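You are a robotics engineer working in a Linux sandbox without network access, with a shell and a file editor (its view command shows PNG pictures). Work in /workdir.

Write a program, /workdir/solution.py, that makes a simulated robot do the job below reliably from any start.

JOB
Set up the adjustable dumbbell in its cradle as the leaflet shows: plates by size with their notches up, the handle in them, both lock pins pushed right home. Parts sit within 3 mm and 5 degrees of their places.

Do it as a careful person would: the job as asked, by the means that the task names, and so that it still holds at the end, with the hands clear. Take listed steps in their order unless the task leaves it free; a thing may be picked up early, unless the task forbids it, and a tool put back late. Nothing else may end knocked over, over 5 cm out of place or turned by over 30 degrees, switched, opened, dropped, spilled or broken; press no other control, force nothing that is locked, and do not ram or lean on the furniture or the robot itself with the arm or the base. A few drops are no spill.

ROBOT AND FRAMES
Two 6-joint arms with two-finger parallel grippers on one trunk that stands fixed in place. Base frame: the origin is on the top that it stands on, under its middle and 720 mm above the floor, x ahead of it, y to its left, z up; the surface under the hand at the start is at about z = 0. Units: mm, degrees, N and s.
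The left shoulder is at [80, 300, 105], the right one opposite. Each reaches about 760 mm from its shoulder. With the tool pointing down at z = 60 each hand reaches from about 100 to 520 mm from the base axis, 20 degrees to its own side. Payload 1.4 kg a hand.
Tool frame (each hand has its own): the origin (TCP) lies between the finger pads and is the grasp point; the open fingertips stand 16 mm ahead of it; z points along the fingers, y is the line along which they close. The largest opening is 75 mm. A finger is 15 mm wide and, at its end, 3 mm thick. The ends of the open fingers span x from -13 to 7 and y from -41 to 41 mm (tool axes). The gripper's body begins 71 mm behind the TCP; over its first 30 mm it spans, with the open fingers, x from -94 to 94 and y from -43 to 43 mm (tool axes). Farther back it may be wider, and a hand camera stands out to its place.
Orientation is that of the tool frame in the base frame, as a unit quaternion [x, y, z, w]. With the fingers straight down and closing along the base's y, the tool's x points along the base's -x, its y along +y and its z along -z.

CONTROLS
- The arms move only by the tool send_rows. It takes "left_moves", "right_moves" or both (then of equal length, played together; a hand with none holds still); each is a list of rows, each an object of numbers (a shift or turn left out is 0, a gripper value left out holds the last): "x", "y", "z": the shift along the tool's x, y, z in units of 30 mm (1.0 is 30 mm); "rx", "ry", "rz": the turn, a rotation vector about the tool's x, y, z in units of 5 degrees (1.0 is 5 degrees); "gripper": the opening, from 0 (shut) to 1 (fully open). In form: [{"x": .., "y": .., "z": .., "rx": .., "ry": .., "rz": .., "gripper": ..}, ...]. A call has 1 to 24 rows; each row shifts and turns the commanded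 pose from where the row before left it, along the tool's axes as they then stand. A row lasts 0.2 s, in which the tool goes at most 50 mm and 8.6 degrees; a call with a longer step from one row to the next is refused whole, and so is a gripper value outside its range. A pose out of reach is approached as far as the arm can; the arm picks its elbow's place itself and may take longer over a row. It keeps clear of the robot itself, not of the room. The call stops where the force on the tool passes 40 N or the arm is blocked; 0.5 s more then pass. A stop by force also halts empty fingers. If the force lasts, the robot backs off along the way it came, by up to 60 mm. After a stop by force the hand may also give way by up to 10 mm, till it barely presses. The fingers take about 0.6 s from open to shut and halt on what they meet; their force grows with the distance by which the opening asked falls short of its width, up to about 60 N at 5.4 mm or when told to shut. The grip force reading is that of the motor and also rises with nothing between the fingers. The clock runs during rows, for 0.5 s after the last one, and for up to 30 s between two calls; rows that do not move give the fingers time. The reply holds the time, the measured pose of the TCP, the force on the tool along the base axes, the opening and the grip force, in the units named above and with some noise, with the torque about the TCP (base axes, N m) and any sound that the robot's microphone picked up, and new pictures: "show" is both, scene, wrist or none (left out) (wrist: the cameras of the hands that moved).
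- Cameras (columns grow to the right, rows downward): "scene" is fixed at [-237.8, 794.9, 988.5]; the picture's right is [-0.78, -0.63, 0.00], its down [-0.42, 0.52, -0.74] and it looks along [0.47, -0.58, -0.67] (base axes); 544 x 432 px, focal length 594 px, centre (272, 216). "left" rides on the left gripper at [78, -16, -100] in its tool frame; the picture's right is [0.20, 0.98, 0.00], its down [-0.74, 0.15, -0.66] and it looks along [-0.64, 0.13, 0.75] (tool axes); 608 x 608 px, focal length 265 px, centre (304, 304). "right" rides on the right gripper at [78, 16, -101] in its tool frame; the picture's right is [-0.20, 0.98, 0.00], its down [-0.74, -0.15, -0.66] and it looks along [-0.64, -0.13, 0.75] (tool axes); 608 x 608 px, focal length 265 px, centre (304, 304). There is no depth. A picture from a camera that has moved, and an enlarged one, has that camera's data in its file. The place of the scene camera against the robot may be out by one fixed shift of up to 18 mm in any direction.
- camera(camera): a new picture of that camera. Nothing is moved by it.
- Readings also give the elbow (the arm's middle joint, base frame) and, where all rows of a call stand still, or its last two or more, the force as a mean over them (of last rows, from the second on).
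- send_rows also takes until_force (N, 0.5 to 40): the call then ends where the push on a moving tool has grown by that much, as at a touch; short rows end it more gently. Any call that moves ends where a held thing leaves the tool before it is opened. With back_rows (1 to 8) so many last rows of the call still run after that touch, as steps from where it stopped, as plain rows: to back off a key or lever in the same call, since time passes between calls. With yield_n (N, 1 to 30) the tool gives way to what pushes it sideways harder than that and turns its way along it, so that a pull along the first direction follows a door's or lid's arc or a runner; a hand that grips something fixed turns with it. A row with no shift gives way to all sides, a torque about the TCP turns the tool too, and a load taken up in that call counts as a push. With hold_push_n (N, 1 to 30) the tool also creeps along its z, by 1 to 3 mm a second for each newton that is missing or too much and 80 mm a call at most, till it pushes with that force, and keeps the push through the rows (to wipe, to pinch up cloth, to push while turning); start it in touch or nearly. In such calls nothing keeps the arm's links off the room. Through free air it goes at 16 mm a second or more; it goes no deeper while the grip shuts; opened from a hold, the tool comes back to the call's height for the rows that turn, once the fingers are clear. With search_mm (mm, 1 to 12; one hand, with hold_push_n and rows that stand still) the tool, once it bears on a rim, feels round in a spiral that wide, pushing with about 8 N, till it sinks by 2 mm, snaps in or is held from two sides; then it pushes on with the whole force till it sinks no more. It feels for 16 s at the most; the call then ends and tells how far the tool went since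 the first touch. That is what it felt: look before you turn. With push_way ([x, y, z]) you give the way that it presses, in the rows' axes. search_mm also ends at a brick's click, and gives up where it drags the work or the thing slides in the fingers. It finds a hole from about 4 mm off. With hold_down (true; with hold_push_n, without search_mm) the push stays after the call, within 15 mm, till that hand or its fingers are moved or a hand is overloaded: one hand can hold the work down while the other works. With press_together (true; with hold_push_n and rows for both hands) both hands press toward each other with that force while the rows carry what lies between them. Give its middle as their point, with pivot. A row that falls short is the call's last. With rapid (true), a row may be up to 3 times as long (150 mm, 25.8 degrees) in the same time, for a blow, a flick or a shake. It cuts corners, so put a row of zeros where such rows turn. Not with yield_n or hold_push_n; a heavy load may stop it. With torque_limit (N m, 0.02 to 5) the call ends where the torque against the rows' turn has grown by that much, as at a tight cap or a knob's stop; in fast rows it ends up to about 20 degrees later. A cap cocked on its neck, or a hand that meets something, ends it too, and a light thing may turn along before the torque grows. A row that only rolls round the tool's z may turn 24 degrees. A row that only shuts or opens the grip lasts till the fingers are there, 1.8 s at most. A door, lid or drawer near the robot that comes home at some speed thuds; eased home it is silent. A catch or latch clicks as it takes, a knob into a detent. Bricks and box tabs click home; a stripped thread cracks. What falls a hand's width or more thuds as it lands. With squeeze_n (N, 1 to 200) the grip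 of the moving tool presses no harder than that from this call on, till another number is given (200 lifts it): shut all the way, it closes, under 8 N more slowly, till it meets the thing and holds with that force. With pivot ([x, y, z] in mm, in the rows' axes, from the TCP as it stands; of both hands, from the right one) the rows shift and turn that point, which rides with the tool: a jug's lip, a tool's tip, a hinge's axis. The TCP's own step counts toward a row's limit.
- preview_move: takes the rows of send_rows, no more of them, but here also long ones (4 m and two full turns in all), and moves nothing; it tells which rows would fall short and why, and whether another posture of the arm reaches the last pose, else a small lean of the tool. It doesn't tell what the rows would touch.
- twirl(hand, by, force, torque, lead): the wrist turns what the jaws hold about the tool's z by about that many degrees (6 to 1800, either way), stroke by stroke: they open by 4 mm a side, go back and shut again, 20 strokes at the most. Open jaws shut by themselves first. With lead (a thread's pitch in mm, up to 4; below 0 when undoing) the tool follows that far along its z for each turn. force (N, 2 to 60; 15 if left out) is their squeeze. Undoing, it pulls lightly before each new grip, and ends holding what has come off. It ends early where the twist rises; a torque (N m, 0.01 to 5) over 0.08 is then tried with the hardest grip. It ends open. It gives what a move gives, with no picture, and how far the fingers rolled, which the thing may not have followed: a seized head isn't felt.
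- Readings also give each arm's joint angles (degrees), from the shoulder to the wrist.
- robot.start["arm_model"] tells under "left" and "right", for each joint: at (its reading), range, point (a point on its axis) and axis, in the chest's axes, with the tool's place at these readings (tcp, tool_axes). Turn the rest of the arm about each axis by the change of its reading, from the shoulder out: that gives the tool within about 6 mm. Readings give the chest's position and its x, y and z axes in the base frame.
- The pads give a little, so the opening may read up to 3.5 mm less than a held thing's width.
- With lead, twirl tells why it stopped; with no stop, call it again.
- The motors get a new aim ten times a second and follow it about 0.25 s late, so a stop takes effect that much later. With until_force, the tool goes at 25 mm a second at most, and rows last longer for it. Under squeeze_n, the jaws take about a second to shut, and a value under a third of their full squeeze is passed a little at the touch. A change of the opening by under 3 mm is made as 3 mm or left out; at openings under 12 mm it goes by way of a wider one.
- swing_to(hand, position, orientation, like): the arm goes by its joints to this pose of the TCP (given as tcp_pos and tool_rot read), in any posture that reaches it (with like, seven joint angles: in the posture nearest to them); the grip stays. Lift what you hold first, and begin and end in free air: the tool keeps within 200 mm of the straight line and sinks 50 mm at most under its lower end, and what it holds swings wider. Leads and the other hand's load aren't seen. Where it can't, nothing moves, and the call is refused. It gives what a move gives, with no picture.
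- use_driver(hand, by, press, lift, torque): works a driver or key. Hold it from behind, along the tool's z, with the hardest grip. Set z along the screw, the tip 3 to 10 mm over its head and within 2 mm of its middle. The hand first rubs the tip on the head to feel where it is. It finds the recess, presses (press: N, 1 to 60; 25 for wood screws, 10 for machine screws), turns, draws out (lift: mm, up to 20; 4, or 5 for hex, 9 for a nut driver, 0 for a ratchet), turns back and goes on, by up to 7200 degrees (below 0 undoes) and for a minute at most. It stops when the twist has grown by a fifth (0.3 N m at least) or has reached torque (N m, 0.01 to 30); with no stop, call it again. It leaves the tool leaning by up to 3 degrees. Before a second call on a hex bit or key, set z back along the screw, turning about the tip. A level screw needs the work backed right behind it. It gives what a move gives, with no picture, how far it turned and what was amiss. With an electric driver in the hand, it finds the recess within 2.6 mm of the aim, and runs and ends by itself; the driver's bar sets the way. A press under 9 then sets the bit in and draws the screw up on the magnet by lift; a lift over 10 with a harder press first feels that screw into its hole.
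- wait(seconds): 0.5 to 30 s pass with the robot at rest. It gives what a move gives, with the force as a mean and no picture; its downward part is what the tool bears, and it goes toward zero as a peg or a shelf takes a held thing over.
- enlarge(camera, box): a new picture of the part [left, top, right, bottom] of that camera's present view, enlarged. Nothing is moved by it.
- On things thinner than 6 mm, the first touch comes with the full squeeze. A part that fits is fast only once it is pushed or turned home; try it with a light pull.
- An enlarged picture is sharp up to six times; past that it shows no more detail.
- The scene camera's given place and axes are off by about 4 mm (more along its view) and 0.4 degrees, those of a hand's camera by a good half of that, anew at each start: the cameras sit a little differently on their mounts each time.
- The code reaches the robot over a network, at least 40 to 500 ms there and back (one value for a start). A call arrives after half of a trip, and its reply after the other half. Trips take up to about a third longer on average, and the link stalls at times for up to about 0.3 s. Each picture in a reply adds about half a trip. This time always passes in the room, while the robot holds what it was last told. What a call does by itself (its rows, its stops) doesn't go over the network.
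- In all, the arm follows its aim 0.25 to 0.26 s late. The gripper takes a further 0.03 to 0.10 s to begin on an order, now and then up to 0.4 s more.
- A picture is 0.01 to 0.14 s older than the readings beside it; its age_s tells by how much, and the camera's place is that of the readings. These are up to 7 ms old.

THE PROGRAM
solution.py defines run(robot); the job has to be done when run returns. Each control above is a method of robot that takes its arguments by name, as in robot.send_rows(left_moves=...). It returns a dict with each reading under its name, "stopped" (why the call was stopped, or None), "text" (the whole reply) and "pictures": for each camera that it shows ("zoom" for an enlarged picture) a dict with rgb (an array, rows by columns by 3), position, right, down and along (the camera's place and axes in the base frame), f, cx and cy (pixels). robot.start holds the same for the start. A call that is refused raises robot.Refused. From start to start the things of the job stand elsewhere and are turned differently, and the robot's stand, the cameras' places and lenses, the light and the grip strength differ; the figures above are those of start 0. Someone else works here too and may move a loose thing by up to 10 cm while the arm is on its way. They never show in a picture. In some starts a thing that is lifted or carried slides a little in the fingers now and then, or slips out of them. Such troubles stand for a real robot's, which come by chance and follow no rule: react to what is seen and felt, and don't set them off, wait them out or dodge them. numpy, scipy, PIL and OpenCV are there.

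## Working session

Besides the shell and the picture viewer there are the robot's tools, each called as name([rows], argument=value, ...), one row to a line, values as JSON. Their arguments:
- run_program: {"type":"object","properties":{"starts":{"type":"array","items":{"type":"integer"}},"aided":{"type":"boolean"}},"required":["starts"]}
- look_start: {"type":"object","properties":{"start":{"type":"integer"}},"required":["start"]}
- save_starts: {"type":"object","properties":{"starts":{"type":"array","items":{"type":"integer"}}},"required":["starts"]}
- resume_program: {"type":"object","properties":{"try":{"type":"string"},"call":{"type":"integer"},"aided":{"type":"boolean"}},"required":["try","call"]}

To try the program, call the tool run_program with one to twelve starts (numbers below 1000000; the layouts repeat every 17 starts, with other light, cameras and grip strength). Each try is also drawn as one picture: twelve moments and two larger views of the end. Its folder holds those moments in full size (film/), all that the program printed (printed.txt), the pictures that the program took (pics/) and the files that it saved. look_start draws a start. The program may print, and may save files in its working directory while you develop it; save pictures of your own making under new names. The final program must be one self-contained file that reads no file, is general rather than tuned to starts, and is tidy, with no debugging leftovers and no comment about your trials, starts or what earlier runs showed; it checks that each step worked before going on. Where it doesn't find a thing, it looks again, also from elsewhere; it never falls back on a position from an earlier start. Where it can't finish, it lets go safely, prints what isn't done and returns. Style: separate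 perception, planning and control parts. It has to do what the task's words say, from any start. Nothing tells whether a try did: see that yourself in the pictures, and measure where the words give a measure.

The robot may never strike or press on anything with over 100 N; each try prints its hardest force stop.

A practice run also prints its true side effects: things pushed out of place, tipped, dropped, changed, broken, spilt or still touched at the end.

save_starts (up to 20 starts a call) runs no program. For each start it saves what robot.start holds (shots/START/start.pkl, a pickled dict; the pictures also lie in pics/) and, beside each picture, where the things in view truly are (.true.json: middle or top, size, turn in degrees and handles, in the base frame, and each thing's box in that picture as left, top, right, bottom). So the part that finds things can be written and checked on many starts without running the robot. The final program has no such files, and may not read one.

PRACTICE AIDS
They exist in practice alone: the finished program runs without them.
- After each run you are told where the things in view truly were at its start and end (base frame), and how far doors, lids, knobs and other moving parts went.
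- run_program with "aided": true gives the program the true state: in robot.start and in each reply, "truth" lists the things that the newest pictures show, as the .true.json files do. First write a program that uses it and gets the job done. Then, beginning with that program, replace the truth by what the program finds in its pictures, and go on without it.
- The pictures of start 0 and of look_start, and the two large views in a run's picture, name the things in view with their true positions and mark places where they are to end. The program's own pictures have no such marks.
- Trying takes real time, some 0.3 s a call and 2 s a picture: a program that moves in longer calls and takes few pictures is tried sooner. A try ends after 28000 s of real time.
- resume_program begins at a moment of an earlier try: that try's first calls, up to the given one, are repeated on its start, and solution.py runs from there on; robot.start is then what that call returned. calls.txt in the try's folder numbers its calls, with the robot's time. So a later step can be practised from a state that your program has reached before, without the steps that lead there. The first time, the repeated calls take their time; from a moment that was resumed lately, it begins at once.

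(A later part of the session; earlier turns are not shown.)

```bash
cd /workdir/dev; cat src/f_planning.py
```

```text
# ---------------------------------------------------------------------------------------------
# Planning: the job's steps. Each one looks before it acts and checks what it has done.
# ---------------------------------------------------------------------------------------------

LEFT, RIGHT = 1, -1              # also the signs of the cradle's two ends
TRAVEL_HEIGHT = 160.0            # of an empty hand's TCP, clear of all plates
PLATE_TOPS = AXIS_HEIGHT + max(PLATE_RADIUS.values())
ATTEMPTS = 5
WORK_AREA = np.mgrid[60:540:4, -520:521:4].reshape(2, -1).T.astype(float)     # in the base frame
LOOKOUTS = [((240, 120, 150), 0, 12), ((290, 280, 150), 0, 12), ((190, 120, 140), -25, 10),
            ((190, 330, 140), 0, 10), ((330, 400, 150), 20, 12), ((340, 120, 150), 0, 15),
            ((260, 200, 150), -70, 10), ((260, 300, 150), 60, 10)]           # the left hand's, in the base frame


class Trouble(Exception):
    """A step did not go as meant."""


class Thing:
    def __init__(self, kind, place):
        self.kind, self.pose = kind, place


class Hold:
    """A thing in a hand: its pose in the tool's frame, and where it was taken from."""

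    def __init__(self, arm, thing):
        self.arm, self.thing, self.origin = arm, thing, thing.pose
        self.inhand = inv(arm.tool) @ thing.pose

    @property
    def pose(self):
        return self.arm.tool @ self.inhand


def hand_pose(tip, yaw=0.0, pitch=0.0, tilt=0.0):
    """The tool's pose by its fingertips. Pitch points them away from the camera, tilt away from the robot."""
    down = pose(R=np.diag([-1.0, 1.0, -1.0]))
    return shift(*tip) @ turn(y=-tilt) @ turn(z=yaw) @ turn(y=-pitch) @ down @ shift(z=-FINGERTIP)


def at_height(T, z):
    return shift(z=z - T[2, 3]) @ T


def slot_pose(end, slot):
    return shift(0, end * (FIRST_DIVIDER + SLOT_PITCH * (slot + 0.5)), AXIS_HEIGHT)


def pin_home(end):
    face = slot_pose(LEFT, 5)[1, 3] + PLATE_THICKNESS / 2
    return turn(z=90 - 90 * end) @ shift(0, face, AXIS_HEIGHT - HOLE_DROP)


class Workplace:
    """Both arms and what is known of the things, with the skills that all steps share."""

    def __init__(self, robot):
        self.arms = {LEFT: Arm(robot, 'left'), RIGHT: Arm(robot, 'right')}
        self.cradle = CRADLE.shape       # with all that has been put into it
        self.loose = []
        self.hold = None
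        self.busy = set()                # the arms that are not parked

    # Moving

    def go(self, arm, *stops, **options):
        done = arm.move(*stops, **options)
        if self.hold and self.hold.arm is arm:
            self.hold.thing.pose = self.hold.pose
            self.check_grip()
        if not done:
            raise Trouble(f'the {arm.side} arm was stopped: {arm.stopped}')

    def carry(self, *places, **options):
        """Takes the held thing through these poses."""
        self.go(self.hold.arm, *[place @ inv(self.hold.inhand) for place in places], **options)

    def travel(self, arm, goal, opening=None):
        """Takes an empty hand up, across and down to the goal."""
        self.busy.add(arm)
        stops = [at_height(T, max(T[2, 3], TRAVEL_HEIGHT)) for T in (arm.tool, goal)]
        if np.linalg.norm(to_twist(inv(arm.tool) @ goal)[3:]) > 100:
            stops.insert(1, hand_pose((stops[0][:3, 3] + stops[1][:3, 3]) / 2, 0, 20))
        if arm.tool[2, 3] < TRAVEL_HEIGHT - 25:
            self.go(arm, stops.pop(0), pace=20)
        self.go(arm, *stops, goal, pace=30, opening=opening)

    def park(self, arm):
        side = LEFT if arm.side == 'left' else RIGHT
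        self.travel(arm, arm.calibration.base @ hand_pose((320, side * 300, 150), 0, 20))
        self.busy.discard(arm)

    def use(self, side):
        """The arm of this side, with the other one out of its way."""
        if self.arms[-side] in self.busy:
            self.park(self.arms[-side])
        return self.arms[side]

    # Looking

    def bodies(self, but=None):
        return [(thing.kind.shape, thing.pose) for thing in self.loose if thing is not but]

    def around(self, thing=None):
        """All that may hide the thing."""
        return [(self.cradle, np.eye(4)), *self.bodies(thing)]

    def observe(self, arm, extra=()):
        view = arm.look()
        arm.orient(view, self.cradle, [*self.bodies(), *extra])
        return view

    def go_to_lookout(self, side, lookout):
        (x, y, z), yaw, pitch = lookout
        arm = self.use(side)
        self.travel(arm, arm.calibration.base @ hand_pose((x, side * y, z), side * yaw, pitch), FULL_OPENING)
        return arm

    def take_bearings(self, side):
        """Finds the cradle and calibrates the arm by several views of it."""
        for lookout in LOOKOUTS:
            arm = self.go_to_lookout(side, lookout)
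            arm.calibration.restart(np.eye(4))
            view = arm.look()
            for guess in likely_poses(view, colour_evidence(view), CRADLE, WORK_AREA[::3], 3):
                arm.calibration.restart(guess)
                arm.place_view(view)
                if arm.orient(view, self.cradle, least=0.42) and self.calibrate(side):
                    return
            arm.calibration.restart(np.eye(4))
        raise Trouble('the cradle was not found')

    def calibrate(self, side):
        arm, good = self.arms[side], 0
        for tip, yaw, pitch in [((-20, 60, 115), -20, 15), ((-20, 110, 145), -80, 20), ((20, 140, 145), 15, 20)]:
            self.go(arm, hand_pose(np.multiply(tip, [1, side, 1]), side * yaw, pitch))
            good += arm.orient(arm.look(), self.cradle, least=0.4)
        return good >= 2

    def take_stock(self, arm, view, kinds):
        """Notes the things of these kinds that show in the view and are not known yet."""
        places = apply(arm.calibration.base, np.c_[WORK_AREA, np.zeros(len(WORK_AREA))])[:, :2]
        places = places[(np.abs(places) > [60, 178]).any(1)]
        for kind in kinds:
            for place in find_all(view, kind, places, self.around(), 4):
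                if all(np.linalg.norm(place[:2, 3] - thing.pose[:2, 3]) > 15 for thing in self.loose):
                    self.loose.append(Thing(kind, place))

    def find(self, kind, side):
        """A thing of the kind, if possible on this side."""
        def known(sides):
            things = [thing for thing in self.loose if thing.kind is kind and np.sign(thing.pose[1, 3]) in sides]
            return min(things, key=lambda thing: abs(thing.pose[1, 3]), default=None)
        is_plate = kind in PLATES.values()
        lookouts = LOOKOUTS[1:] + LOOKOUTS[:1] if is_plate else LOOKOUTS[2:] + LOOKOUTS[:2]
        if kind is PIN:
            lookouts = LOOKOUTS[3:] + LOOKOUTS[:3]
        wanted = (side, -side) if kind is HANDLE else (side,)
        for looking in (side, -side):
            for lookout in lookouts:
                if known(wanted):
                    return known(wanted)
                arm = self.go_to_lookout(looking, lookout)
                self.take_stock(arm, self.observe(arm), PLATES.values() if is_plate else [kind])
            wanted = (side, -side)
        if not known(wanted):
            raise Trouble(f'no {kind.name} was found')
        return known(wanted)

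    def follow_up(self, arm, thing, cov):
        """Looks again at a thing on the bench; if it is gone, looks round for it and gives up this go."""
        view = self.observe(arm)
        cov = cov + carried(inv(thing.pose), view.doubt)
        fit = sight(view, thing.kind.shape, thing.pose, cov, self.around(thing))
        if fit.support < 0.3:
            self.loose.remove(thing)
            self.take_stock(arm, view, [thing.kind])
            raise Trouble(f'the {thing.kind.name} is not where it was')
        thing.pose = fit.pose

    # Holding

    def pick(self, arm, thing, grasp, opening, heights):
        """Comes down on a thing by stages, looking at each, and grips it."""
        self.travel(arm, shift(z=heights[0]) @ levelled(thing.pose) @ grasp, opening)
        self.follow_up(arm, thing, spread(4, 4, 1.5, 1, 1, 3))
        for height in heights[1:]:
            self.go(arm, shift(z=height) @ levelled(thing.pose) @ grasp, pace=12)
            self.follow_up(arm, thing, spread(2, 2, 0.5, 0.7, 0.7, 1))
        self.go(arm, levelled(thing.pose) @ grasp, pace=10)
        arm.grip(0)
        if abs(arm.width - thing.kind.grip_width + 1) > 3:
            arm.grip(opening)
            raise Trouble(f'the grip missed the {thing.kind.name}')
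        self.hold = Hold(arm, thing)
        arm.bear(self.hold.inhand[:3, 3], (0, 0, -thing.kind.weight))

    def check_grip(self):
        arm, thing = self.hold.arm, self.hold.thing
        if arm.stopped:
            arm.grip(0)
        if arm.width < thing.kind.grip_width - 5:
            self.loose.remove(thing)
            self.hold = None
            arm.bear()
            raise Trouble(f'the {thing.kind.name} slipped out of the fingers')

    def look_at_held(self, cov, view=None):
        """Measures anew how the held thing lies in the fingers; returns the fit."""
        hold = self.hold
        view = view or self.observe(hold.arm)
        shape, others = hold.thing.kind.shape, self.around(hold.thing)
        fit = sight(view, shape, hold.pose, cov, others, enough=0.42)
        if fit.support < 0.4:
            slid = carried(inv(hold.inhand), spread(7, 1, 7, 0.5, 10, 0.5))
            fit = max(fit, sight(view, shape, hold.pose, cov + slid, others), key=lambda f: f.support)
        if fit.support > 0.25:
            hold.inhand = inv(hold.arm.tool) @ fit.pose
        hold.thing.pose = hold.pose
        return fit

    def release(self, opening):
        """Lets go of the held thing, with no push left on it."""
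        arm = self.hold.arm
        arm.bear()
        arm.relax()
        arm.grip(opening)
        self.hold = None

    def settle(self, thing, place, fit, tolerance):
        """Counts a thing as part of the cradle if it shows at its place."""
        if fit.support < 0.25:
            self.loose.remove(thing)
            raise Trouble(f'the {thing.kind.name} does not show at its place')
        thing.pose = fit.pose
        if (np.abs(to_twist(inv(place) @ fit.pose)) > tolerance).any():
            raise Trouble(f'the {thing.kind.name} does not sit right')
        self.loose.remove(thing)
        self.cradle = self.cradle.joined(thing.kind.shape, place)


def facing_ahead(thing):
    """Of the two poses that look alike, gives the thing the one that is turned less."""
    if abs(heading(thing.pose)) > 90:
        thing.pose = thing.pose @ turn(z=180)


def seat_plate(work, colour, end, slot):
    kind, radius, place = PLATES[colour], PLATE_RADIUS[colour], slot_pose(end, slot)
    if not work.hold:
        thing = work.find(kind, end)
        facing_ahead(thing)
        arm = work.use(LEFT if thing.pose[1, 3] > 0 else RIGHT)
        work.pick(arm, thing, hand_pose((-19, 0, radius - 12), 0, 20), 27, (137 - 2 * radius, 20))
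    hold = work.hold
    arm, thing = hold.arm, hold.thing
    leaning, high = turn(y=-12), PLATE_TOPS + 10 + 1.05 * radius
    work.carry(shift(z=25) @ hold.pose, at_height(levelled(hold.pose), high) @ leaning, pace=20)
    work.carry(at_height(shift(y=-4 * end) @ place, high) @ leaning)
    fit = work.look_at_held(spread(2, 2, 2, 1, 3, 1))
    if fit.support > 0.3:
        arm.calibration.learn_pad_plane(inv(arm.calibration.mount) @ hold.inhand)
    hover = DIVIDER_TOP + radius - AXIS_HEIGHT + 8
    work.carry(at_height(shift(y=-4 * end) @ place, high - 15) @ turn(y=-9), shift(0, -2 * end, hover + 10) @ place)

    def miss():
        work.look_at_held(spread(1, 1, 1, 0.5, 2, 0.5))
        return to_twist(inv(place) @ hold.pose)

    miss()
    for k in range(4):
        work.carry(shift(z=hover - 2 * k) @ place, pace=6)
        off = miss()
        if abs(off[0]) < 2.5 and abs(off[1]) < 0.7:
            break
    # The fingers must stay above the outer neighbour, so the plate drops the last bit by itself.
    drop = 2 if slot == 5 else 8 if slot == SLOTS[colour][0] else 14
    work.carry(shift(z=drop) @ place, pace=5, free=False)
    off = miss()
    for aside in np.array([-2, 2, -3, 3]) * np.sign(off[1]):
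        if off[2] < drop + 4.5:
            break
        work.carry(shift(0, aside, drop) @ place, pace=2, free=False)
        off = miss()
    if off[2] > drop + 4.5 or abs(off[1]) > 4:
        raise Trouble(f'the {kind.name} does not go into its slot')
    work.release(16)
    work.go(arm, at_height(arm.tool, 150), pace=15)
    thing.pose = place
    fit = sight(work.observe(arm), kind.shape, place, spread(2, 1, 3, 1, 3, 1), work.around(thing))
    work.settle(thing, place, fit, [3.5, 3, 3, 4, 4, 4])


def seat_handle(work):
    place = shift(z=AXIS_HEIGHT)
    if not work.hold:
        thing = work.find(HANDLE, RIGHT)
        facing_ahead(thing)
        side = LEFT if (inv(work.arms[RIGHT].calibration.base) @ thing.pose)[1, 3] > 70 else RIGHT
        grasp = hand_pose((0, 0, 0), -90 * side, 8, 16) @ shift(z=FINGERTIP - 3)
        work.pick(work.use(side), thing, grasp, 60, (100, 50))
    hold = work.hold
    arm, thing = hold.arm, hold.thing
    side = LEFT if arm.side == 'left' else RIGHT
    watcher = work.arms[-side]
    work.carry(at_height(levelled(hold.pose), PLATE_TOPS + COLLAR_RADIUS + 16), pace=12)
    work.look_at_held(spread(2, 2, 2, 3, 3, 2))
    work.travel(watcher, hand_pose((0, -side * 235, 215), 90 * side, 35, 18), FULL_OPENING)
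    work.carry(at_height(place, PLATE_TOPS + COLLAR_RADIUS + 14), pace=15)

    def miss():
        """The other hand's camera has the better view of the handle and the cradle together."""
        work.look_at_held(spread(1, 1, 1, 3, 1, 1))
        view = work.observe(watcher, arm.fingers)
        fit = sight(view, HANDLE.shape, hold.pose, spread(2, 2, 1.5, 0.7, 1, 0.7), work.around(thing) + arm.fingers, 0.45)
        return to_twist(inv(place) @ (fit.pose if fit.support > 0.28 else hold.pose))

    def bring(height, aside=0.0, **options):
        """Moves the handle by as much as it was last seen to be off."""
        goal = shift(0, aside, height) @ place
        work.go(arm, goal @ inv(place @ from_twist(off)) @ arm.tool, **options)
        return miss()

    def steer(height, across, along, aside=0.0):
        nonlocal off
        for k in (3, 2, 1, 0):
            off = bring(height + k, aside, pace=6)
            if abs(off[0]) + abs(off[5]) * RAD * 160 < across and abs(off[1] - aside) < along:
                break

    off = miss()
    steer(98, 4, 2)
    steer(64, 1.8, 2)
    for aside in (0, 0, 1, -1, 2, -2):
        steer(28, 3, 0.7, aside)
        off = bring(10, aside, pace=5, free=False)
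        if off[2] < 14:
            break
    else:
        raise Trouble('the handle does not go down between the plates')
    off = bring(-4, pace=5, free=False)
    if off[2] > 4:
        raise Trouble('the handle does not go down into its seats')
    work.release(45)
    work.go(arm, shift(z=100) @ arm.tool, pace=15)
    thing.pose = place
    fit = sight(work.observe(arm), HANDLE.shape, place, spread(2, 1, 3, 1, 3, 1), work.around(thing))
    work.settle(thing, place, fit, [3.5, 3, 3.5, 3, 4, 3])


def insert_pin(work, end):
    home = pin_home(end)
    if not work.hold:
        thing = work.find(PIN, end)
        grasp = hand_pose((0, 13, 0), 90, -34) @ shift(z=5)
        work.pick(work.use(end), thing, grasp, 50, (90, 45, 15))
    hold = work.hold
    arm, thing = hold.arm, hold.thing
    work.carry(at_height(hold.pose, 60), pace=10)
    waiting = home @ shift(-55 * end, PIN_LENGTH + 60, 20)
    work.carry(waiting, pace=15)
    view = work.observe(arm)
    view.dull(apply(inv(view.pose) @ hold.pose, [(x, y, 0) for x in (-14, 14) for y in (-PIN_LENGTH - 25, -8)]))
    work.look_at_held(spread(2, 3, 3, 1.5, 0.1, 1.5), view)

    def bring(depth, aside=(0, 0), **options):
        """Aims the tip this deep into the hole; returns where it has got to."""
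        work.carry(home @ shift(aside[0], PIN_LENGTH - depth, aside[1]), **options)
        work.observe(arm)
        x, y, z = apply(inv(home) @ hold.pose, [0, -PIN_LENGTH, 0])
        return -y, np.array([x, z])

    bring(-18, pace=12)
    for aside in [(0, 0), (0, 3), (0, -3), (3, 0), (-3, 0), (0, 6), (0, -6), (3, 4), (-3, 4), (3, -4), (-3, -4)]:
        for depth in (-9, -7, -5):
            if np.linalg.norm(bring(depth, aside, pace=5)[1] - aside) < 1.2:
                break
        if bring(12, aside, pace=4, free=False)[0] > 6:
            break
    else:
        bring(-25, pace=8)
        raise Trouble('the pin does not find its hole')
    for depth in (40, 70, PIN_LENGTH):
        reached, _ = bring(depth, aside, pace=5, free=False)
    for push in (5, 10):
        arm.bear(hold.inhand[:3, 3], (0, end * push, 0))
        reached, _ = bring(PIN_LENGTH, aside, pace=5, free=False)
    work.release(40)
    work.go(arm, shift(0, end * 25, 25) @ arm.tool, pace=8)
    thing.pose = home
    fit = sight(work.observe(arm), PIN.shape, home, spread(0.7, 4, 0.7, 0.5, 0.1, 0.5), work.around(thing))
    work.settle(thing, home, fit, [3, 2, 3, 5, 5, 5])


def job_steps():
    """The leaflet's steps, as (what it does, function, arguments)."""
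    names = {LEFT: 'left', RIGHT: 'right'}
    steps = [(f'find the cradle with the {names[side]} hand', Workplace.take_bearings, (side,)) for side in names]
    steps += [(f'seat a {colour} plate in slot {slot + 1} of the {names[end]} end', seat_plate, (colour, end, slot))
              for colour in PLATE_RADIUS for end in names for slot in SLOTS[colour]]
    steps.append(('lay the handle in the plates', seat_handle, ()))
    return steps + [(f'push the {names[end]} lock pin home', insert_pin, (end,)) for end in names]


def attempt(work, step, arguments):
    for _ in range(ATTEMPTS):
        try:
            step(work, *arguments)
            return True
        except Trouble as trouble:
            print(f'Trouble: {trouble}.')
    return False


def run(robot):
    work = Workplace(robot)
    steps = job_steps()
    for done, (_, step, arguments) in enumerate(steps):
        if not attempt(work, step, arguments):
            print('Not done:', '; '.join(name for name, _, _ in steps[done:]))
            break
    else:
        print('The dumbbell is set up.')
    for arm in list(work.busy):
        work.park(arm)
```

```bash
cd /workdir/dev; cat build.sh mk.sh dbg.py cfg.py trace.py show.py reach.py; ls ../runs ../shots | head -60
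```

```text
#!/bin/bash
cd /workdir/dev
python3 - "$@" <<'P'
import sys,glob
fs=sorted(glob.glob('src/*.py'))
skip=[a[1:] for a in sys.argv[1:] if a.startswith('-')]
fs=[f for f in fs if not any(s in f for s in skip)]+[a for a in sys.argv[1:] if not a.startswith('-')]
s='\n\n\n'.join(open(f).read().strip('\n') for f in fs)+'\n'
compile(s,'solution.py','exec');open('../solution.py','w').write(s)
P
#!/bin/bash
# mk.sh [resume tuple] [stop lambda]
cd /workdir/dev; echo "RESUME=${1:-None}; STOP_AT=${2:-None}" > cfg.py; ./build.sh dbg.py cfg.py trace.py
import pickle,time as _time
np.set_printoptions(precision=2,suppress=True,linewidth=220)
LOG=open('log.txt','w')
def log(*a): print(*a,file=LOG,flush=True)
_N=[0]
def snap(view,bodies,tag='',s=1):
    img=cv2.resize(np.uint8(255*(view.rgb[:,:,::-1]/255.)**.7),None,fx=s,fy=s,interpolation=cv2.INTER_CUBIC)
    for k,(sh,T) in enumerate(bodies):
        col=[(0,255,0),(0,255,255),(255,0,255)][min(k,2)]
        for u in view.pixels(apply(T,visible_edges(view,sh,T,bodies[:k]+bodies[k+1:],4).points)): cv2.circle(img,tuple(int(x) for x in ((u+.5)*s-.5)*16),9,col,-1,cv2.LINE_AA,4)
    _N[0]+=1;cv2.putText(img,tag,(4,600*s),0,.5,(0,255,255));cv2.imwrite('s%03d.jpg'%_N[0],img,[1,92])
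def tw(T): return to_twist(T)
def truths(reply,name):
    t=reply.get('truth') or []
    if isinstance(t,dict): t=t.get('things',[])
    return [x for x in t if name in x['name']]
class Rec:
    """records calls"""
    def __init__(s,robot):
        s.r=robot;s.start=robot.start;s.Refused=robot.Refused;s.calls=[];s.last=robot.start;s.truth=robot.start.get('truth');s.n=0
    def __getattr__(s,name):
        f=getattr(s.r,name)
        def g(**k):
            o=f(**k);s.n+=1;s.last=o
            if o.get('pictures'): s.truth=o.get('truth')
            s.calls.append((s.n,name,k,{a:b for a,b in o.items() if a not in('pictures','text')},s.note));return o
        return g
    note=None
    def save(s): pickle.dump((s.calls,{a:b for a,b in s.start.items() if a!='pictures'}),open('calls.pkl','wb'))
    def near(s,name,p):
        t=truths({'truth':s.truth},name)
        if not t: return None
        t=min(t,key=lambda t:np.linalg.norm(np.subtract(t['centre'],p)));return t
def full_start(robot):
    st=dict(robot.start);st['pictures']=dict(st.get('pictures') or {})
    for h in('left','right'):
        if h not in st['pictures']: st['pictures'][h]=robot.camera(camera=h)['pictures'][h]
    robot.start=st
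RESUME=None; STOP_AT=lambda k:k[0]=='seat_plate' and k[1][0]=='blue'
# dev-only tracing
import time as _time,traceback as _tb
_run=run;_t0=_time.time();TR={}
def _wrap(o,name,after):
    f=getattr(o,name) if not isinstance(o,dict) else o[name]
    def g(*a,**k):
        r=f(*a,**k);after(r,*a,**k);return r
    if isinstance(o,dict): o[name]=g
    else: setattr(o,name,g)
NAMES={'red':'small','blue':'medium','black':'large','orange':'dumbbell handle','yellow':'lock pin'}
def _C():
    if 'C' not in TR:
        b=inv(TR['work'].arms[1].calibration.base)[:3,3]
        if b[0]<100: return np.zeros(3)
        TR['C']=np.array([350,min((-20,-70,-120),key=lambda y:abs(y-b[1])),0.])
    return TR['C']
def _truth(shape,T):
    col=shape.pieces[0][1]
    if col not in NAMES or not robot.truth: return ''
    p=apply(T,[0,-37,0]) if col=='yellow' else T[:3,3]
    t=robot.near(NAMES[col],p+_C())
    return '' if not t else 'true-est %s y%s t%s'%((np.subtract(t['centre'],_C())-p).round(1),t.get('yaw'),t.get('tilt'))
_loc=locate
def locate(view,shape,*a,**k):
    f=_loc(view,shape,*a,**k);TR['fit']=f;return f
def _sight(f,view,shape,guess,*a,**k):
    log('  sight',robot.n,shape.pieces[0][1],'%.2f'%f.support,f.count,tw(f.pose).round(1),_truth(shape,f.pose))
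    TR['views'][-1][3].append((shape.pieces[0][1],f.pose,f.support))
_wrap(globals(),'sight',_sight)
def _look(v,a): TR['views'].append([robot.n,a.side,(v.pose,a.width,a.calibration.mount),[]])
_wrap(Arm,'look',_look)
def _ori(r,a,v,*x,**k):
    log('  orient',robot.n,a.side[0],'%.2f'%TR['fit'].support,TR['fit'].count,'' if r else 'NO');TR['views'][-1][2]=(v.pose,a.width,a.calibration.mount)
_wrap(Arm,'orient',_ori)
def _mv(ok,a,*s,**k):
    g=s[-1];log('  go',robot.n,a.side[0],g[:3,3].round(),'err',np.r_[a.tool[:3,3]-g[:3,3],tw(a.tool@inv(g))[3:]].round(1),'F',a.force,'w',a.width,'' if ok else 'STOPPED %s q %s'%(a.stopped,a.q.round()))
    if not ok: log(robot.last['text'][:300])
    for l in robot.last['text'].split('\n'):
        if 'sound' in l or 'heard' in l: log('   ',l)
_wrap(Arm,'move',_mv)
_wrap(Arm,'grip',lambda r,a,o,*x,**k:log('  grip',robot.n,o,a.width,[l for l in robot.last['text'].split('\n') if 'sound' in l or 'heard' in l] or ''))
_wrap(globals(),'find_all',lambda r,v,kind,*a:log(' found',kind.name,[tw(T).round().tolist() for T in r]))
_att=attempt
def attempt(work,step,arguments):
    TR['work']=work
    key=(step.__name__,arguments)
    if TR.get('skip') and key!=TR['skip']: return True
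    TR['skip']=None
    if STOP_AT and STOP_AT(key): return False
    def st(w,*a):
        log('==',key,'call',robot.n,'t',robot.last.get('time'),'real %.0f'%(_time.time()-_t0))
        TR['states'][robot.n]=(key,_dump(w))
        try: step(w,*a)
        except Trouble as t: log('TROUBLE',robot.n,t);raise
    return _att(work,st,arguments)
def _dump(w):
    h=w.hold
    return pickle.dumps(dict(arms={e:(a.calibration.state,a.calibration.cov,a.calibration.nominal_mount,a.calibration.cradle,a.aim,a.bias,a.load) for e,a in w.arms.items()},
      pieces=w.cradle.pieces,loose=[(t.kind.name,t.pose) for t in w.loose],busy=[a.side for a in w.busy],hold=h and (h.arm.side,w.loose.index(h.thing),h.inhand,h.origin)))
_init=Workplace.__init__
def _winit(w,r):
    _init(w,r);TR['work']=w
    if RESUME:
        key,d=pickle.load(open('/workdir/runs/%s/trace.pkl'%RESUME[0],'rb'))['states'][RESUME[1]];d=pickle.loads(d);TR['skip']=key;robot.n=RESUME[1]
        for e,x in d['arms'].items():
            a=w.arms[e];c=a.calibration;c.state,c.cov,c.nominal_mount,c.cradle,a.aim,a.bias,a.load=x
        K={k.name:k for k in [HANDLE,PIN,*PLATES.values()]};A={a.side:a for a in w.arms.values()}
        w.cradle=Shape(d['pieces']);w.loose=[Thing(K[n],T) for n,T in d['loose']];w.busy={A[s] for s in d['busy']}
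        if d['hold']:
            s,k,H,o=d['hold'];w.hold=Hold(A[s],w.loose[k]);w.hold.inhand,w.hold.origin=H,o
Workplace.__init__=_winit
def run(r):
    global robot
    robot=Rec(r);TR.update(views=[],states={})
    if RESUME: full_start(robot);robot.n=0
    try: _run(robot)
    except Exception: log(_tb.format_exc());raise
    finally:
        robot.save();pickle.dump(dict(views=TR['views'],states=TR['states']),open('trace.pkl','wb'))
        for a in TR['work'].arms.values(): log('cal',a.calibration.state[:18].round(1))
        log('END calls',robot.n,'t',robot.last.get('time'),'real %.0f'%(_time.time()-_t0))
"""show.py run cols scale crop call..."""
from core import *
import re,os
KIND={k.colour:k for k in[HANDLE,PIN,*PLATES.values()]}
def getview(run,n):
    tr=pickle.load(open(f'../runs/{run}/trace.pkl','rb'));fs=[f for f in sorted(glob.glob(f'../runs/{run}/pics/*.png'),key=lambda f:int(os.path.basename(f).split('_')[0])) if re.search('(left|right)\.png',f)]
    fs=fs[len(fs)-len(tr['views']):];k=[v[0] for v in tr['views']].index(n);_,side,(P,w,M),fits=tr['views'][k]
    v=View(loadpic(fs[k]));v.pose=P;v.add_hand(inv(M),w);v.fits=fits;v.file=fs[k];v.doubt=spread(.7,.15);v.mount=M;v.width=w;return v
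if __name__=='__main__':
    run=sys.argv[1];cols=int(sys.argv[2]);s=float(sys.argv[3]);crop=eval(sys.argv[4]);ims=[]
    for n in sys.argv[5:]:
        v=getview(run,int(n));im=cv2.resize(np.uint8(255*(v.rgb[:,:,::-1]/255.)**.7),None,fx=s,fy=s,interpolation=cv2.INTER_CUBIC)
        if v.fits:
            c,T,_=max(v.fits,key=lambda f:f[2]);draw(v,KIND[c].shape,inv(v.pose)@T,img=im,s=s)
        im=im[int(crop[1]*s):int(crop[3]*s),int(crop[0]*s):int(crop[2]*s)].copy();cv2.putText(im,n,(4,16),0,.55,(0,255,255));ims.append(im)
    ims+=[ims[0]*0]*(-len(ims)%cols);cv2.imwrite('/tmp/a.png',np.vstack([np.hstack(ims[k:k+cols]) for k in range(0,len(ims),cols)]))
from core import *
DOWN=pose(R=np.diag([-1.,1,-1]))
def hand(p,yaw=0,pitch=0,tilt=0): return shift(*p)@turn(y=-tilt)@turn(z=yaw)@turn(y=-pitch)@DOWN@shift(z=-FINGERTIP)
st=pickle.load(open('../shots/0/start.pkl','rb'));K={e:Chain(st['arm_model'][h],shift(z=105)) for e,h in((1,'left'),(-1,'right'))}
def sol(e,p,yaw,pitch,tilt):
    k=K[e];q=k.at.copy();T0=k.forward(q)[0];T=hand(p,yaw,pitch,tilt)
    for s in(.25,.5,.75,1): q=k.inverse(between(T0,T,s),q)
    m=np.minimum(q-k.limits[:,0],k.limits[:,1]-q);err=np.linalg.norm(k.forward(q)[0][:3,3]-T[:3,3])
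    return q,m.min() if err<.1 else -99,m.argmin()
if __name__=='__main__':
  for e in(1,-1):
    for flip,pitch in((1,20),(1,30),(1,38),(-1,0),(-1,-15),(-1,-30)):
        yaw=-90*e*flip
        for y0 in(-20,-120):
            s=''
            for name,p in(('pick',(230,y0+e*335,9)),('lift',(230,y0+e*335,70)),('pre',(350,y0+e*280,33)),('in',(350,y0+e*180,33))):
                s+=' %s '%name+' '.join('%3d/%d'%sol(e,p,yaw,pitch,t)[1:] for t in(-20,0,20,35))
            print(e,flip,'%3d %4d'%(pitch,y0),s)
../runs:
002_start1
003_start4
004_start4
005_start4
006_start13
006_start7
006_start9
007_start4
008_start11
008_start4
009_start4
010_start4
011_start4
012_start4
013_start4
014_start1
015_start1

../shots:
0
1
10
11
12
13
14
15
16
2
3
4
5
6
7
8
9
```

```bash
cd /workdir/dev; cat core.py util.py ../mont.py e9.py | head -120; ls ../shots/1 ../shots/1/pics; cat ../shots/1/pics/*scene.true.json | head -c 2500; ls ../runs/014_start1 | head; ls ../runs/014_start1/pics | head -50
```

```text
import glob as _g
for _f in sorted(_g.glob('/workdir/dev/src/*.py')): exec(compile(open(_f).read(),_f,'exec'))
from util import *
def draw(v,shape,T,others=(),img=None,col=(0,255,0),s=1,sp=3):
    if img is None: img=cv2.resize(np.uint8(255*(v.rgb[:,:,::-1]/255.)**.75),None,fx=s,fy=s,interpolation=cv2.INTER_CUBIC)
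    for u in v.pixels(apply(T,visible_edges(v,shape,T,others,sp).points)): cv2.circle(img,tuple(int(x) for x in ((u+.5)*s-.5)*16),10,col,-1,cv2.LINE_AA,4)
    return img
import json,cv2,numpy as np,sys,glob,pickle
sys.path.insert(0,'/workdir')
from mont import mont
np.set_printoptions(precision=2,suppress=True,linewidth=200)
def loadpic(f):
    d=json.load(open(f[:-4]+'.json'));d={k:(np.array(v) if isinstance(v,list) else v) for k,v in d.items()}
    d['rgb']=cv2.imread(f)[:,:,::-1].copy();return d
def ray(p,u,v): return p['along']+p['right']*(u-p['cx'])/p['f']+p['down']*(v-p['cy'])/p['f']
def onz(p,u,v,z):
    r=ray(p,u,v);return p['position']+r*(z-p['position'][2])/r[2]
import sys,cv2,numpy as np
def mont(files,out,cols=3,scale=1.0,label=True):
    ims=[]
    for f in files:
        im=cv2.imread(f) if isinstance(f,str) else f
        if scale!=1: im=cv2.resize(im,None,fx=scale,fy=scale,interpolation=cv2.INTER_AREA if scale<1 else cv2.INTER_CUBIC)
        if label and isinstance(f,str): cv2.putText(im,f.split('/')[-1],(3,14),0,0.45,(0,255,255),1)
        ims.append(im)
    h=max(i.shape[0] for i in ims); w=max(i.shape[1] for i in ims)
    rows=(len(ims)+cols-1)//cols
    M=np.zeros((rows*h,cols*w,3),np.uint8)
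    for k,im in enumerate(ims): M[k//cols*h:k//cols*h+im.shape[0],k%cols*w:k%cols*w+im.shape[1]]=im
    cv2.imwrite(out,M)
if __name__=='__main__':
    mont(sys.argv[4:],sys.argv[1],int(sys.argv[2]),float(sys.argv[3]))
def run(r):
    global robot
    robot=Rec(r);full_start(robot)
    d=pickle.loads(pickle.load(open('/workdir/runs/014_start1/trace.pkl','rb'))['states'][136][1])
    a=Arm(robot,'right');c=a.calibration;c.state,c.cov,c.nominal_mount,c.cradle=d['arms'][-1][:4]
    C=np.array([350,-20,0.])
    for k,depth in enumerate([30,30,30,12,12,12,30,30,12,12]):
        robot.camera(camera='right');t=robot.near('small',(455,-200,45));P=shift(*(t['centre']-C))
        if abs(P[2,3]-45)>3: log('not in rack',t);break
        G=hand_pose((-21,0,40-depth),0,20)
        a.move(shift(z=5)@P@G,pace=8);a.move(P@G,pace=5);a.grip(0);H=inv(a.tool)@P;a.bear(H[:3,3],(0,0,-2.6))
        for name,stops in(('up',[shift(z=25)@P@G,shift(z=120)@P@turn(y=-12)@G]),('side',[shift(-30,-60,120)@P@turn(y=-12)@G,shift(z=120)@P@turn(y=-12)@G]),('down',[shift(z=45)@P@G])):
            ok=a.move(*stops,pace=20);robot.camera(camera='right');W=a.tool@H;t=robot.near('small',W[:3,3]+C)
            log(k,depth,name,robot.n,ok,a.width,(t['centre']-C-W[:3,3]).round(1),t['yaw'],t['tilt'],a.stopped or '')
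            if a.width<5: return
        for dz in(40,38):
            robot.camera(camera='right');t=robot.near('small',(a.tool@H)[:3,3]+C);a.move(shift(*(np.array([105,-180,45+dz])+C-t['centre']))@a.tool,pace=5)
        a.move(shift(z=-37)@a.tool,pace=5,free=False);a.bear();a.relax();a.grip(27)
../shots/1:
pics
start.pkl

../shots/1/pics:
000_left.json
000_left.png
000_left.true.json
000_right.json
000_right.png
000_right.true.json
000_scene.json
000_scene.png
000_scene.true.json
{"time_s": 0.0, "things": [{"name": "large weight plate", "centre": [455.0, 312.0, 57.0], "size": [10.0, 104.0, 104.0], "yaw": -90.0, "tilt": 0, "foot_top_z": [5.0, 109.0], "box": [186, 241, 208, 266]}, {"name": "large weight plate", "centre": [455.0, 198.0, 57.0], "size": [10.0, 104.0, 104.0], "yaw": -90.0, "tilt": 0, "foot_top_z": [5.0, 109.0], "box": [211, 232, 231, 250]}, {"name": "medium weight plate", "centre": [455.0, 350.0, 51.0], "size": [10.0, 92.0, 92.0], "yaw": -90.0, "tilt": 0, "foot_top_z": [5.0, 97.0], "box": [179, 247, 199, 271]}, {"name": "medium weight plate", "centre": [455.0, 236.0, 51.0], "size": [10.0, 92.0, 92.0], "yaw": -90.0, "tilt": 0, "foot_top_z": [5.0, 97.0], "box": [203, 232, 222, 255]}, {"name": "small weight plate", "centre": [455.0, 160.0, 45.0], "size": [10.0, 80.0, 80.0], "yaw": -90.0, "tilt": 0, "foot_top_z": [5.0, 85.0], "box": [223, 225, 236, 245]}, {"name": "small weight plate", "centre": [455.0, 274.0, 45.0], "size": [10.0, 80.0, 80.0], "yaw": -90.0, "tilt": 0, "foot_top_z": [5.0, 85.0], "box": [201, 239, 214, 260]}, {"name": "lock pin", "centre": [230.0, 268.0, 12.0], "size": [24.0, 24.0, 118.0], "yaw": -1.0, "tilt": 90, "foot_top_z": [0.0, 24.0], "box": [235, 279, 259, 298]}, {"name": "large weight plate", "centre": [455.0, -390.0, 57.0], "size": [10.0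, 104.0, 104.0], "yaw": -90.0, "tilt": 0, "foot_top_z": [5.0, 109.0], "box": [311, 161, 332, 183]}, {"name": "large weight plate", "centre": [455.0, -276.0, 57.0], "size": [10.0, 104.0, 104.0], "yaw": -90.0, "tilt": 0, "foot_top_z": [5.0, 109.0], "box": [294, 170, 314, 194]}, {"name": "medium weight plate", "centre": [455.0, -238.0, 51.0], "size": [10.0, 92.0, 92.0], "yaw": -90.0, "tilt": 0, "foot_top_z": [5.0, 97.0], "box": [289, 177, 307, 198]}, {"name": "medium weight plate", "centre": [455.0, -352.0, 51.0], "size": [10.0, 92.0, 92.0], "yaw": -90.0, "tilt": 0, "foot_top_z": [5.0, 97.0], "box": [311, 165, 325, 186]}, {"name": "small weight plate", "centre": [455.0, -200.0, 45.0], "size": [10.0, 80.0, 80.0], "yaw": -90.0, "tilt": 0, "foot_top_z": [5.0, 85.0], "box": [283, 183, 300, 202]}, {"name": "small weight plate", "centre": [455.0, -314.0, 45.0], "size": [10.0, 80.0, 80.0], "yaw": -90.0, "tilt": 0, "foot_top_z": [5.0, 85.0], "box": [303, 173, 318, 189]}, {"name": "lock pin", "centre": [230.0, -308.0, 12.0], "size": [24.0, 24.0, 118.0], "yaw": -179.0, "tilt": 90, "foot_top_z": [0.0, 24.0], "box": [341, 202, 361, 218]}, {"name": "dumbbell handle", "centre": [189.0calls.pkl
calls.txt
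film
film.png
log.txt
pics
printed.txt
solution.py
trace.pkl
000_left.json
000_left.png
000_right.json
000_right.png
000_scene.json
000_scene.png
003_left.json
003_left.png
006_left.json
006_left.png
009_left.json
009_left.png
012_left.json
012_left.png
017_right.json
017_right.png
020_right.json
020_right.png
023_right.json
023_right.png
026_right.json
026_right.png
028_right.json
028_right.png
032_right.json
032_right.png
035_left.json
035_left.png
038_left.json
038_left.png
040_left.json
040_left.png
047_left.json
047_left.png
049_left.json
049_left.png
052_left.json
052_left.png
054_left.json
054_left.png
056_left.json
056_left.png
059_left.json
059_left.png
061_left.json
061_left.png
064_left.json
064_left.png
066_left.json
066_left.png
```

View /workdir/start0/pics/000_scene.png

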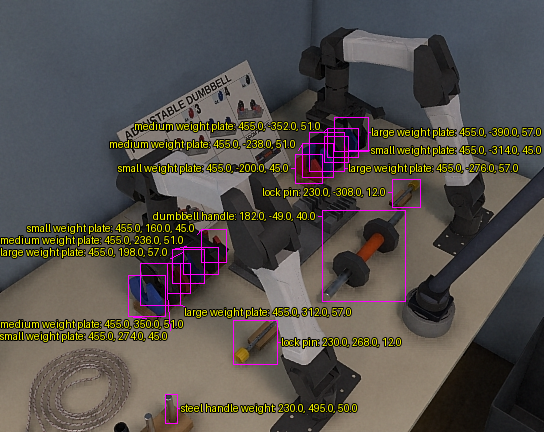

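View /workdir/start0/pics/000_left.png

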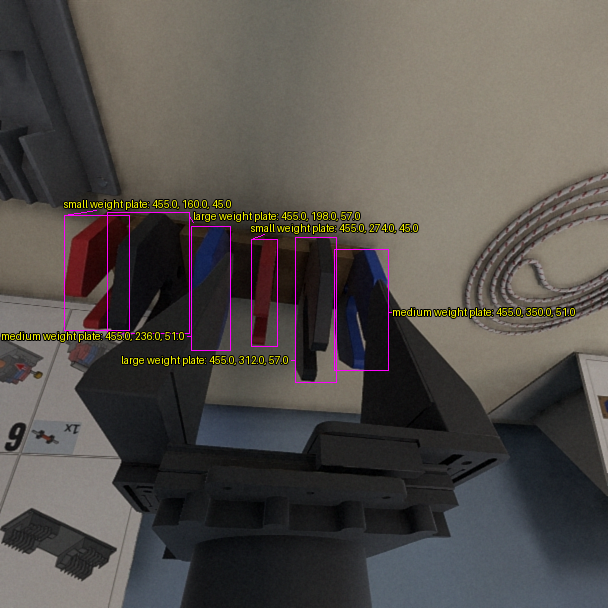

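```bash
cd /workdir/runs; grep -E "^==|END|TROUBLE" 014_start1/log.txt | cut -c1-150; sed -n '/call 94 /,/^== .*call 1[12]/p' 014_start1/log.txt | cut -c1-170 | head -50; cat 014_start1/printed.txt | tail -5; ls 014_start1/film
```

```text
== ('take_bearings', (1,)) call 0 t 0.0 real 0
== ('take_bearings', (-1,)) call 9 t None real 17
== ('seat_plate', ('red', 1, 5)) call 23 t None real 62
== ('seat_plate', ('red', 1, 4)) call 57 t None real 130
TROUBLE 74 the grip missed the red plate
== ('seat_plate', ('red', 1, 4)) call 74 t 168.0 real 166
== ('seat_plate', ('red', -1, 5)) call 94 t None real 189
== ('seat_plate', ('red', -1, 4)) call 118 t None real 228
TROUBLE 136 the red plate slipped out of the fingers
== ('seat_plate', ('red', -1, 4)) call 136 t 282.9 real 268
TROUBLE 146 the red plate is not where it was
== ('seat_plate', ('red', -1, 4)) call 146 t None real 294
TROUBLE 148 the red plate is not where it was
== ('seat_plate', ('red', -1, 4)) call 148 t None real 300
TROUBLE 154 the red plate is not where it was
== ('seat_plate', ('red', -1, 4)) call 154 t None real 314
TROUBLE 159 the red plate is not where it was
END calls 160 t 348.2 real 331
== ('seat_plate', ('red', -1, 5)) call 94 t None real 189
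  go 95 l [-35. 310. 164.] err [ 1.6 -1.2  0.9  0.2 -0.3 -0.3] F [ 0.7 -0.2 -0.2] w 15.6 
  go 96 r [ -42. -257.  165.] err [ 1.  -1.  -1.6 -0.4 -0.1  0.1] F [-0.5 -0.2 -0.9] w 75.0 
  orient 97 r 0.43 854 
  sight 97 red 0.39 79 [  93.6 -293.5   43.7   -0.1   -0.    -8.5] true-est [11.4 -0.5  1.3] y-90.0 t0
  sight 97 red 0.37 151 [ 116.4 -294.6   43.     0.     0.    -0.3] true-est [-11.4   0.6   2. ] y-90.0 t0
  sight 97 red 0.25 88 [ 140.1 -302.6   43.4   -0.    -0.    -7.1] true-est [-35.1   8.6   1.6] y-90.0 t0
 found red plate [[94.0, -294.0, 44.0, -0.0, -0.0, -9.0]]
  sight 97 blue 0.36 169 [ 104.3 -335.7   50.1    0.2   -0.     5.2] true-est [0.7 3.7 0.9] y-90.0 t0
  sight 97 blue 0.26 126 [  90.  -343.3   50.2   -0.1   -0.   -41.7] true-est [15.  11.3  0.8] y-90.0 t0
  sight 97 blue 0.23 167 [ 127.1 -340.5   49.9    0.3   -0.   -10.9] true-est [-22.1   8.5   1.1] y-90.0 t0
  sight 97 blue 0.25 128 [  95.4 -347.4   48.6   -0.2    0.   -71.4] true-est [ 9.6 15.4  2.4] y-90.0 t0
  sight 97 blue 0.53 81 [ 100.8 -216.2   49.7   -0.3    0.1    2.2] true-est [ 4.2 -1.8  1.3] y-90.0 t0
  sight 97 blue 0.31 84 [  76.5 -217.8   50.    -0.3   -0.     1.4] true-est [28.5 -0.2  1. ] y-90.0 t0
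 found blue plate [[104.0, -336.0, 50.0, 0.0, -0.0, 5.0]]
 found black plate []
  go 98 r [  69. -290.  144.] err [-1.1 -1.7  1.5 -0.2 -0.1 -0.3] F [1.4 0.2 1.1] w 27.0 
  orient 99 r 0.61 64 NO
  sight 99 red 0.51 166 [ 100.8 -294.9   45.4   -0.6   -0.1   -0.6] true-est [ 4.2  0.9 -0.4] y-90.0 t0
  go 100 r [  76. -295.  108.] err [-0.2  0.4 -0.3  0.2  0.4  0.2] F [ 0.8 -0.2  0.9] w 27.0 
  orient 101 r 0.62 78 NO
  sight 101 red 0.50 83 [  98.9 -294.7   45.1   -0.7   -0.    -0.3] true-est [ 6.1  0.7 -0.1] y-90.0 t0
  go 102 r [  74. -295.   88.] err [ 0.2 -0.6  0.1 -0.2  0.   0.2] F [0.5 0.6 0.4] w 27.0 
  grip 103 0 9.6 
  go 104 r [  66. -296.  203.] err [ 0.6 -0.3 -0.6  0.1 -0.2  0.3] F [-0.1  0.  -3. ] w 9.6 
  go 105 r [ -32. -150.  203.] err [-0.2  0.3 -2.7 -0.2  0.2 -0.2] F [-0.6 -0.4 -4.1] w 9.6 
  orient 106 r 0.76 720 
  sight 106 red 0.38 54 [  -0.  -147.8  163.7   -0.1   -9.4   -0.2] true-est [ 3.  -0.2 -0.7] y-89.0 t11
  sight 106 red 0.43 56 [   1.8 -148.1  165.    -0.2  -12.3    0. ] true-est [ 1.2  0.1 -2. ] y-89.0 t11
  go 107 r [ -27. -152.  144.] err [ 0.1  1.5  0.4  0.5 -0.2 -0.2] F [-0.4  0.1 -2.1] w 9.6 
  orient 108 r 0.71 848 
  sight 108 red 0.35 56 [   0.9 -148.4  103.7    0.7   -0.2   -0.2] true-est [ 0.1 -0.6 -1.7] y-90.0 t2
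  sight 108 red 0.36 56 [   0.8 -148.4  103.8    0.7   -0.3   -0.3] true-est [ 0.2 -0.6 -1.8] y-90.0 t2
  go 109 r [ -27. -154.  134.] err [ 1.1 -1.3  1.  -0.3 -0.4 -0.2] F [ 0.9  1.5 -2.3] w 9.6 
  orient 110 r 0.71 832 
  sight 110 red 0.46 54 [   1.4 -155.8   94.2   -0.3   -0.3   -0.1] true-est [ 0.6  0.8 -3.2] y-90.0 t1
  go 111 r [ -27. -153.  132.] err [-0.5  1.9 -0.4 -0.   0.3  0.2] F [-0.5 -0.5 -1.7] w 9.6 
  orient 112 r 0.71 859 
  sight 112 red 0.49 58 [  -0.3 -152.5   91.    -0.1    0.4    0.1] true-est [ 0.3  0.5 -3. ] y-89.0 t2
  go 113 r [ -27. -152.  105.] err [ 0.4 -1.3  1.8 -0.4 -0.1 -0.3] F [ 0.6 -0.1 -2.4] w 9.6 
  orient 114 r 0.71 787 
  sight 114 red 0.36 57 [  -0.3 -153.7   65.4   -0.3    0.1   -0.2] true-est [ 1.3  0.7 -3.4] y-90.0 t1
  sight 114 red 0.48 56 [  -4.4 -153.1   65.1   -0.1    4.6   -0.1] true-est [ 5.4  0.1 -3.1] y-90.0 t1
  grip 116 16 15.6 
  go 117 r [ -28. -154.  150.] err [ 0.5 -0.4 -0.1  0.   0.  -0. ] F [-0.2  0.  -0.7] w 15.6 
  orient 118 r 0.71 830 
  sight 118 red 0.52 78 [  -0.1 -152.7   61.7    0.1    1.1    0.6] true-est [ 0.1 -0.3  0.3] y-90.0 t0
== ('seat_plate', ('red', -1, 4)) call 118 t None real 228
Trouble: the red plate is not where it was.
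Trouble: the red plate is not where it was.
Trouble: the red plate is not where it was.
Trouble: the red plate is not where it was.
Not done: seat a red plate in slot 5 of the right end; seat a blue plate in slot 4 of the left end; seat a blue plate in slot 3 of the left end; seat a blue plate in slot 4 of the right end; seat a blue plate in slot 3 of the right end; seat a black plate in slot 2 of the left end; seat a black plate in slot 1 of the left end; seat a black plate in slot 2 of the right end; seat a black plate in slot 1 of the right end; lay the handle in the plates; push the left lock pin home; push the right lock pin home
00_0s.png
01_21s.png
02_48s.png
03_65s.png
04_92s.png
05_113s.png
06_154s.png
07_181s.png
08_215s.png
09_255s.png
10_306s.png
11_348s.png
```

```bash
cd /workdir/dev; export OMP_NUM_THREADS=1 OPENBLAS_NUM_THREADS=1; python3 -W ignore show.py 014_start1 3 0.8 "(0,0,608,500)" 97 99 101 106 110 118
```

```text
(no output)
```

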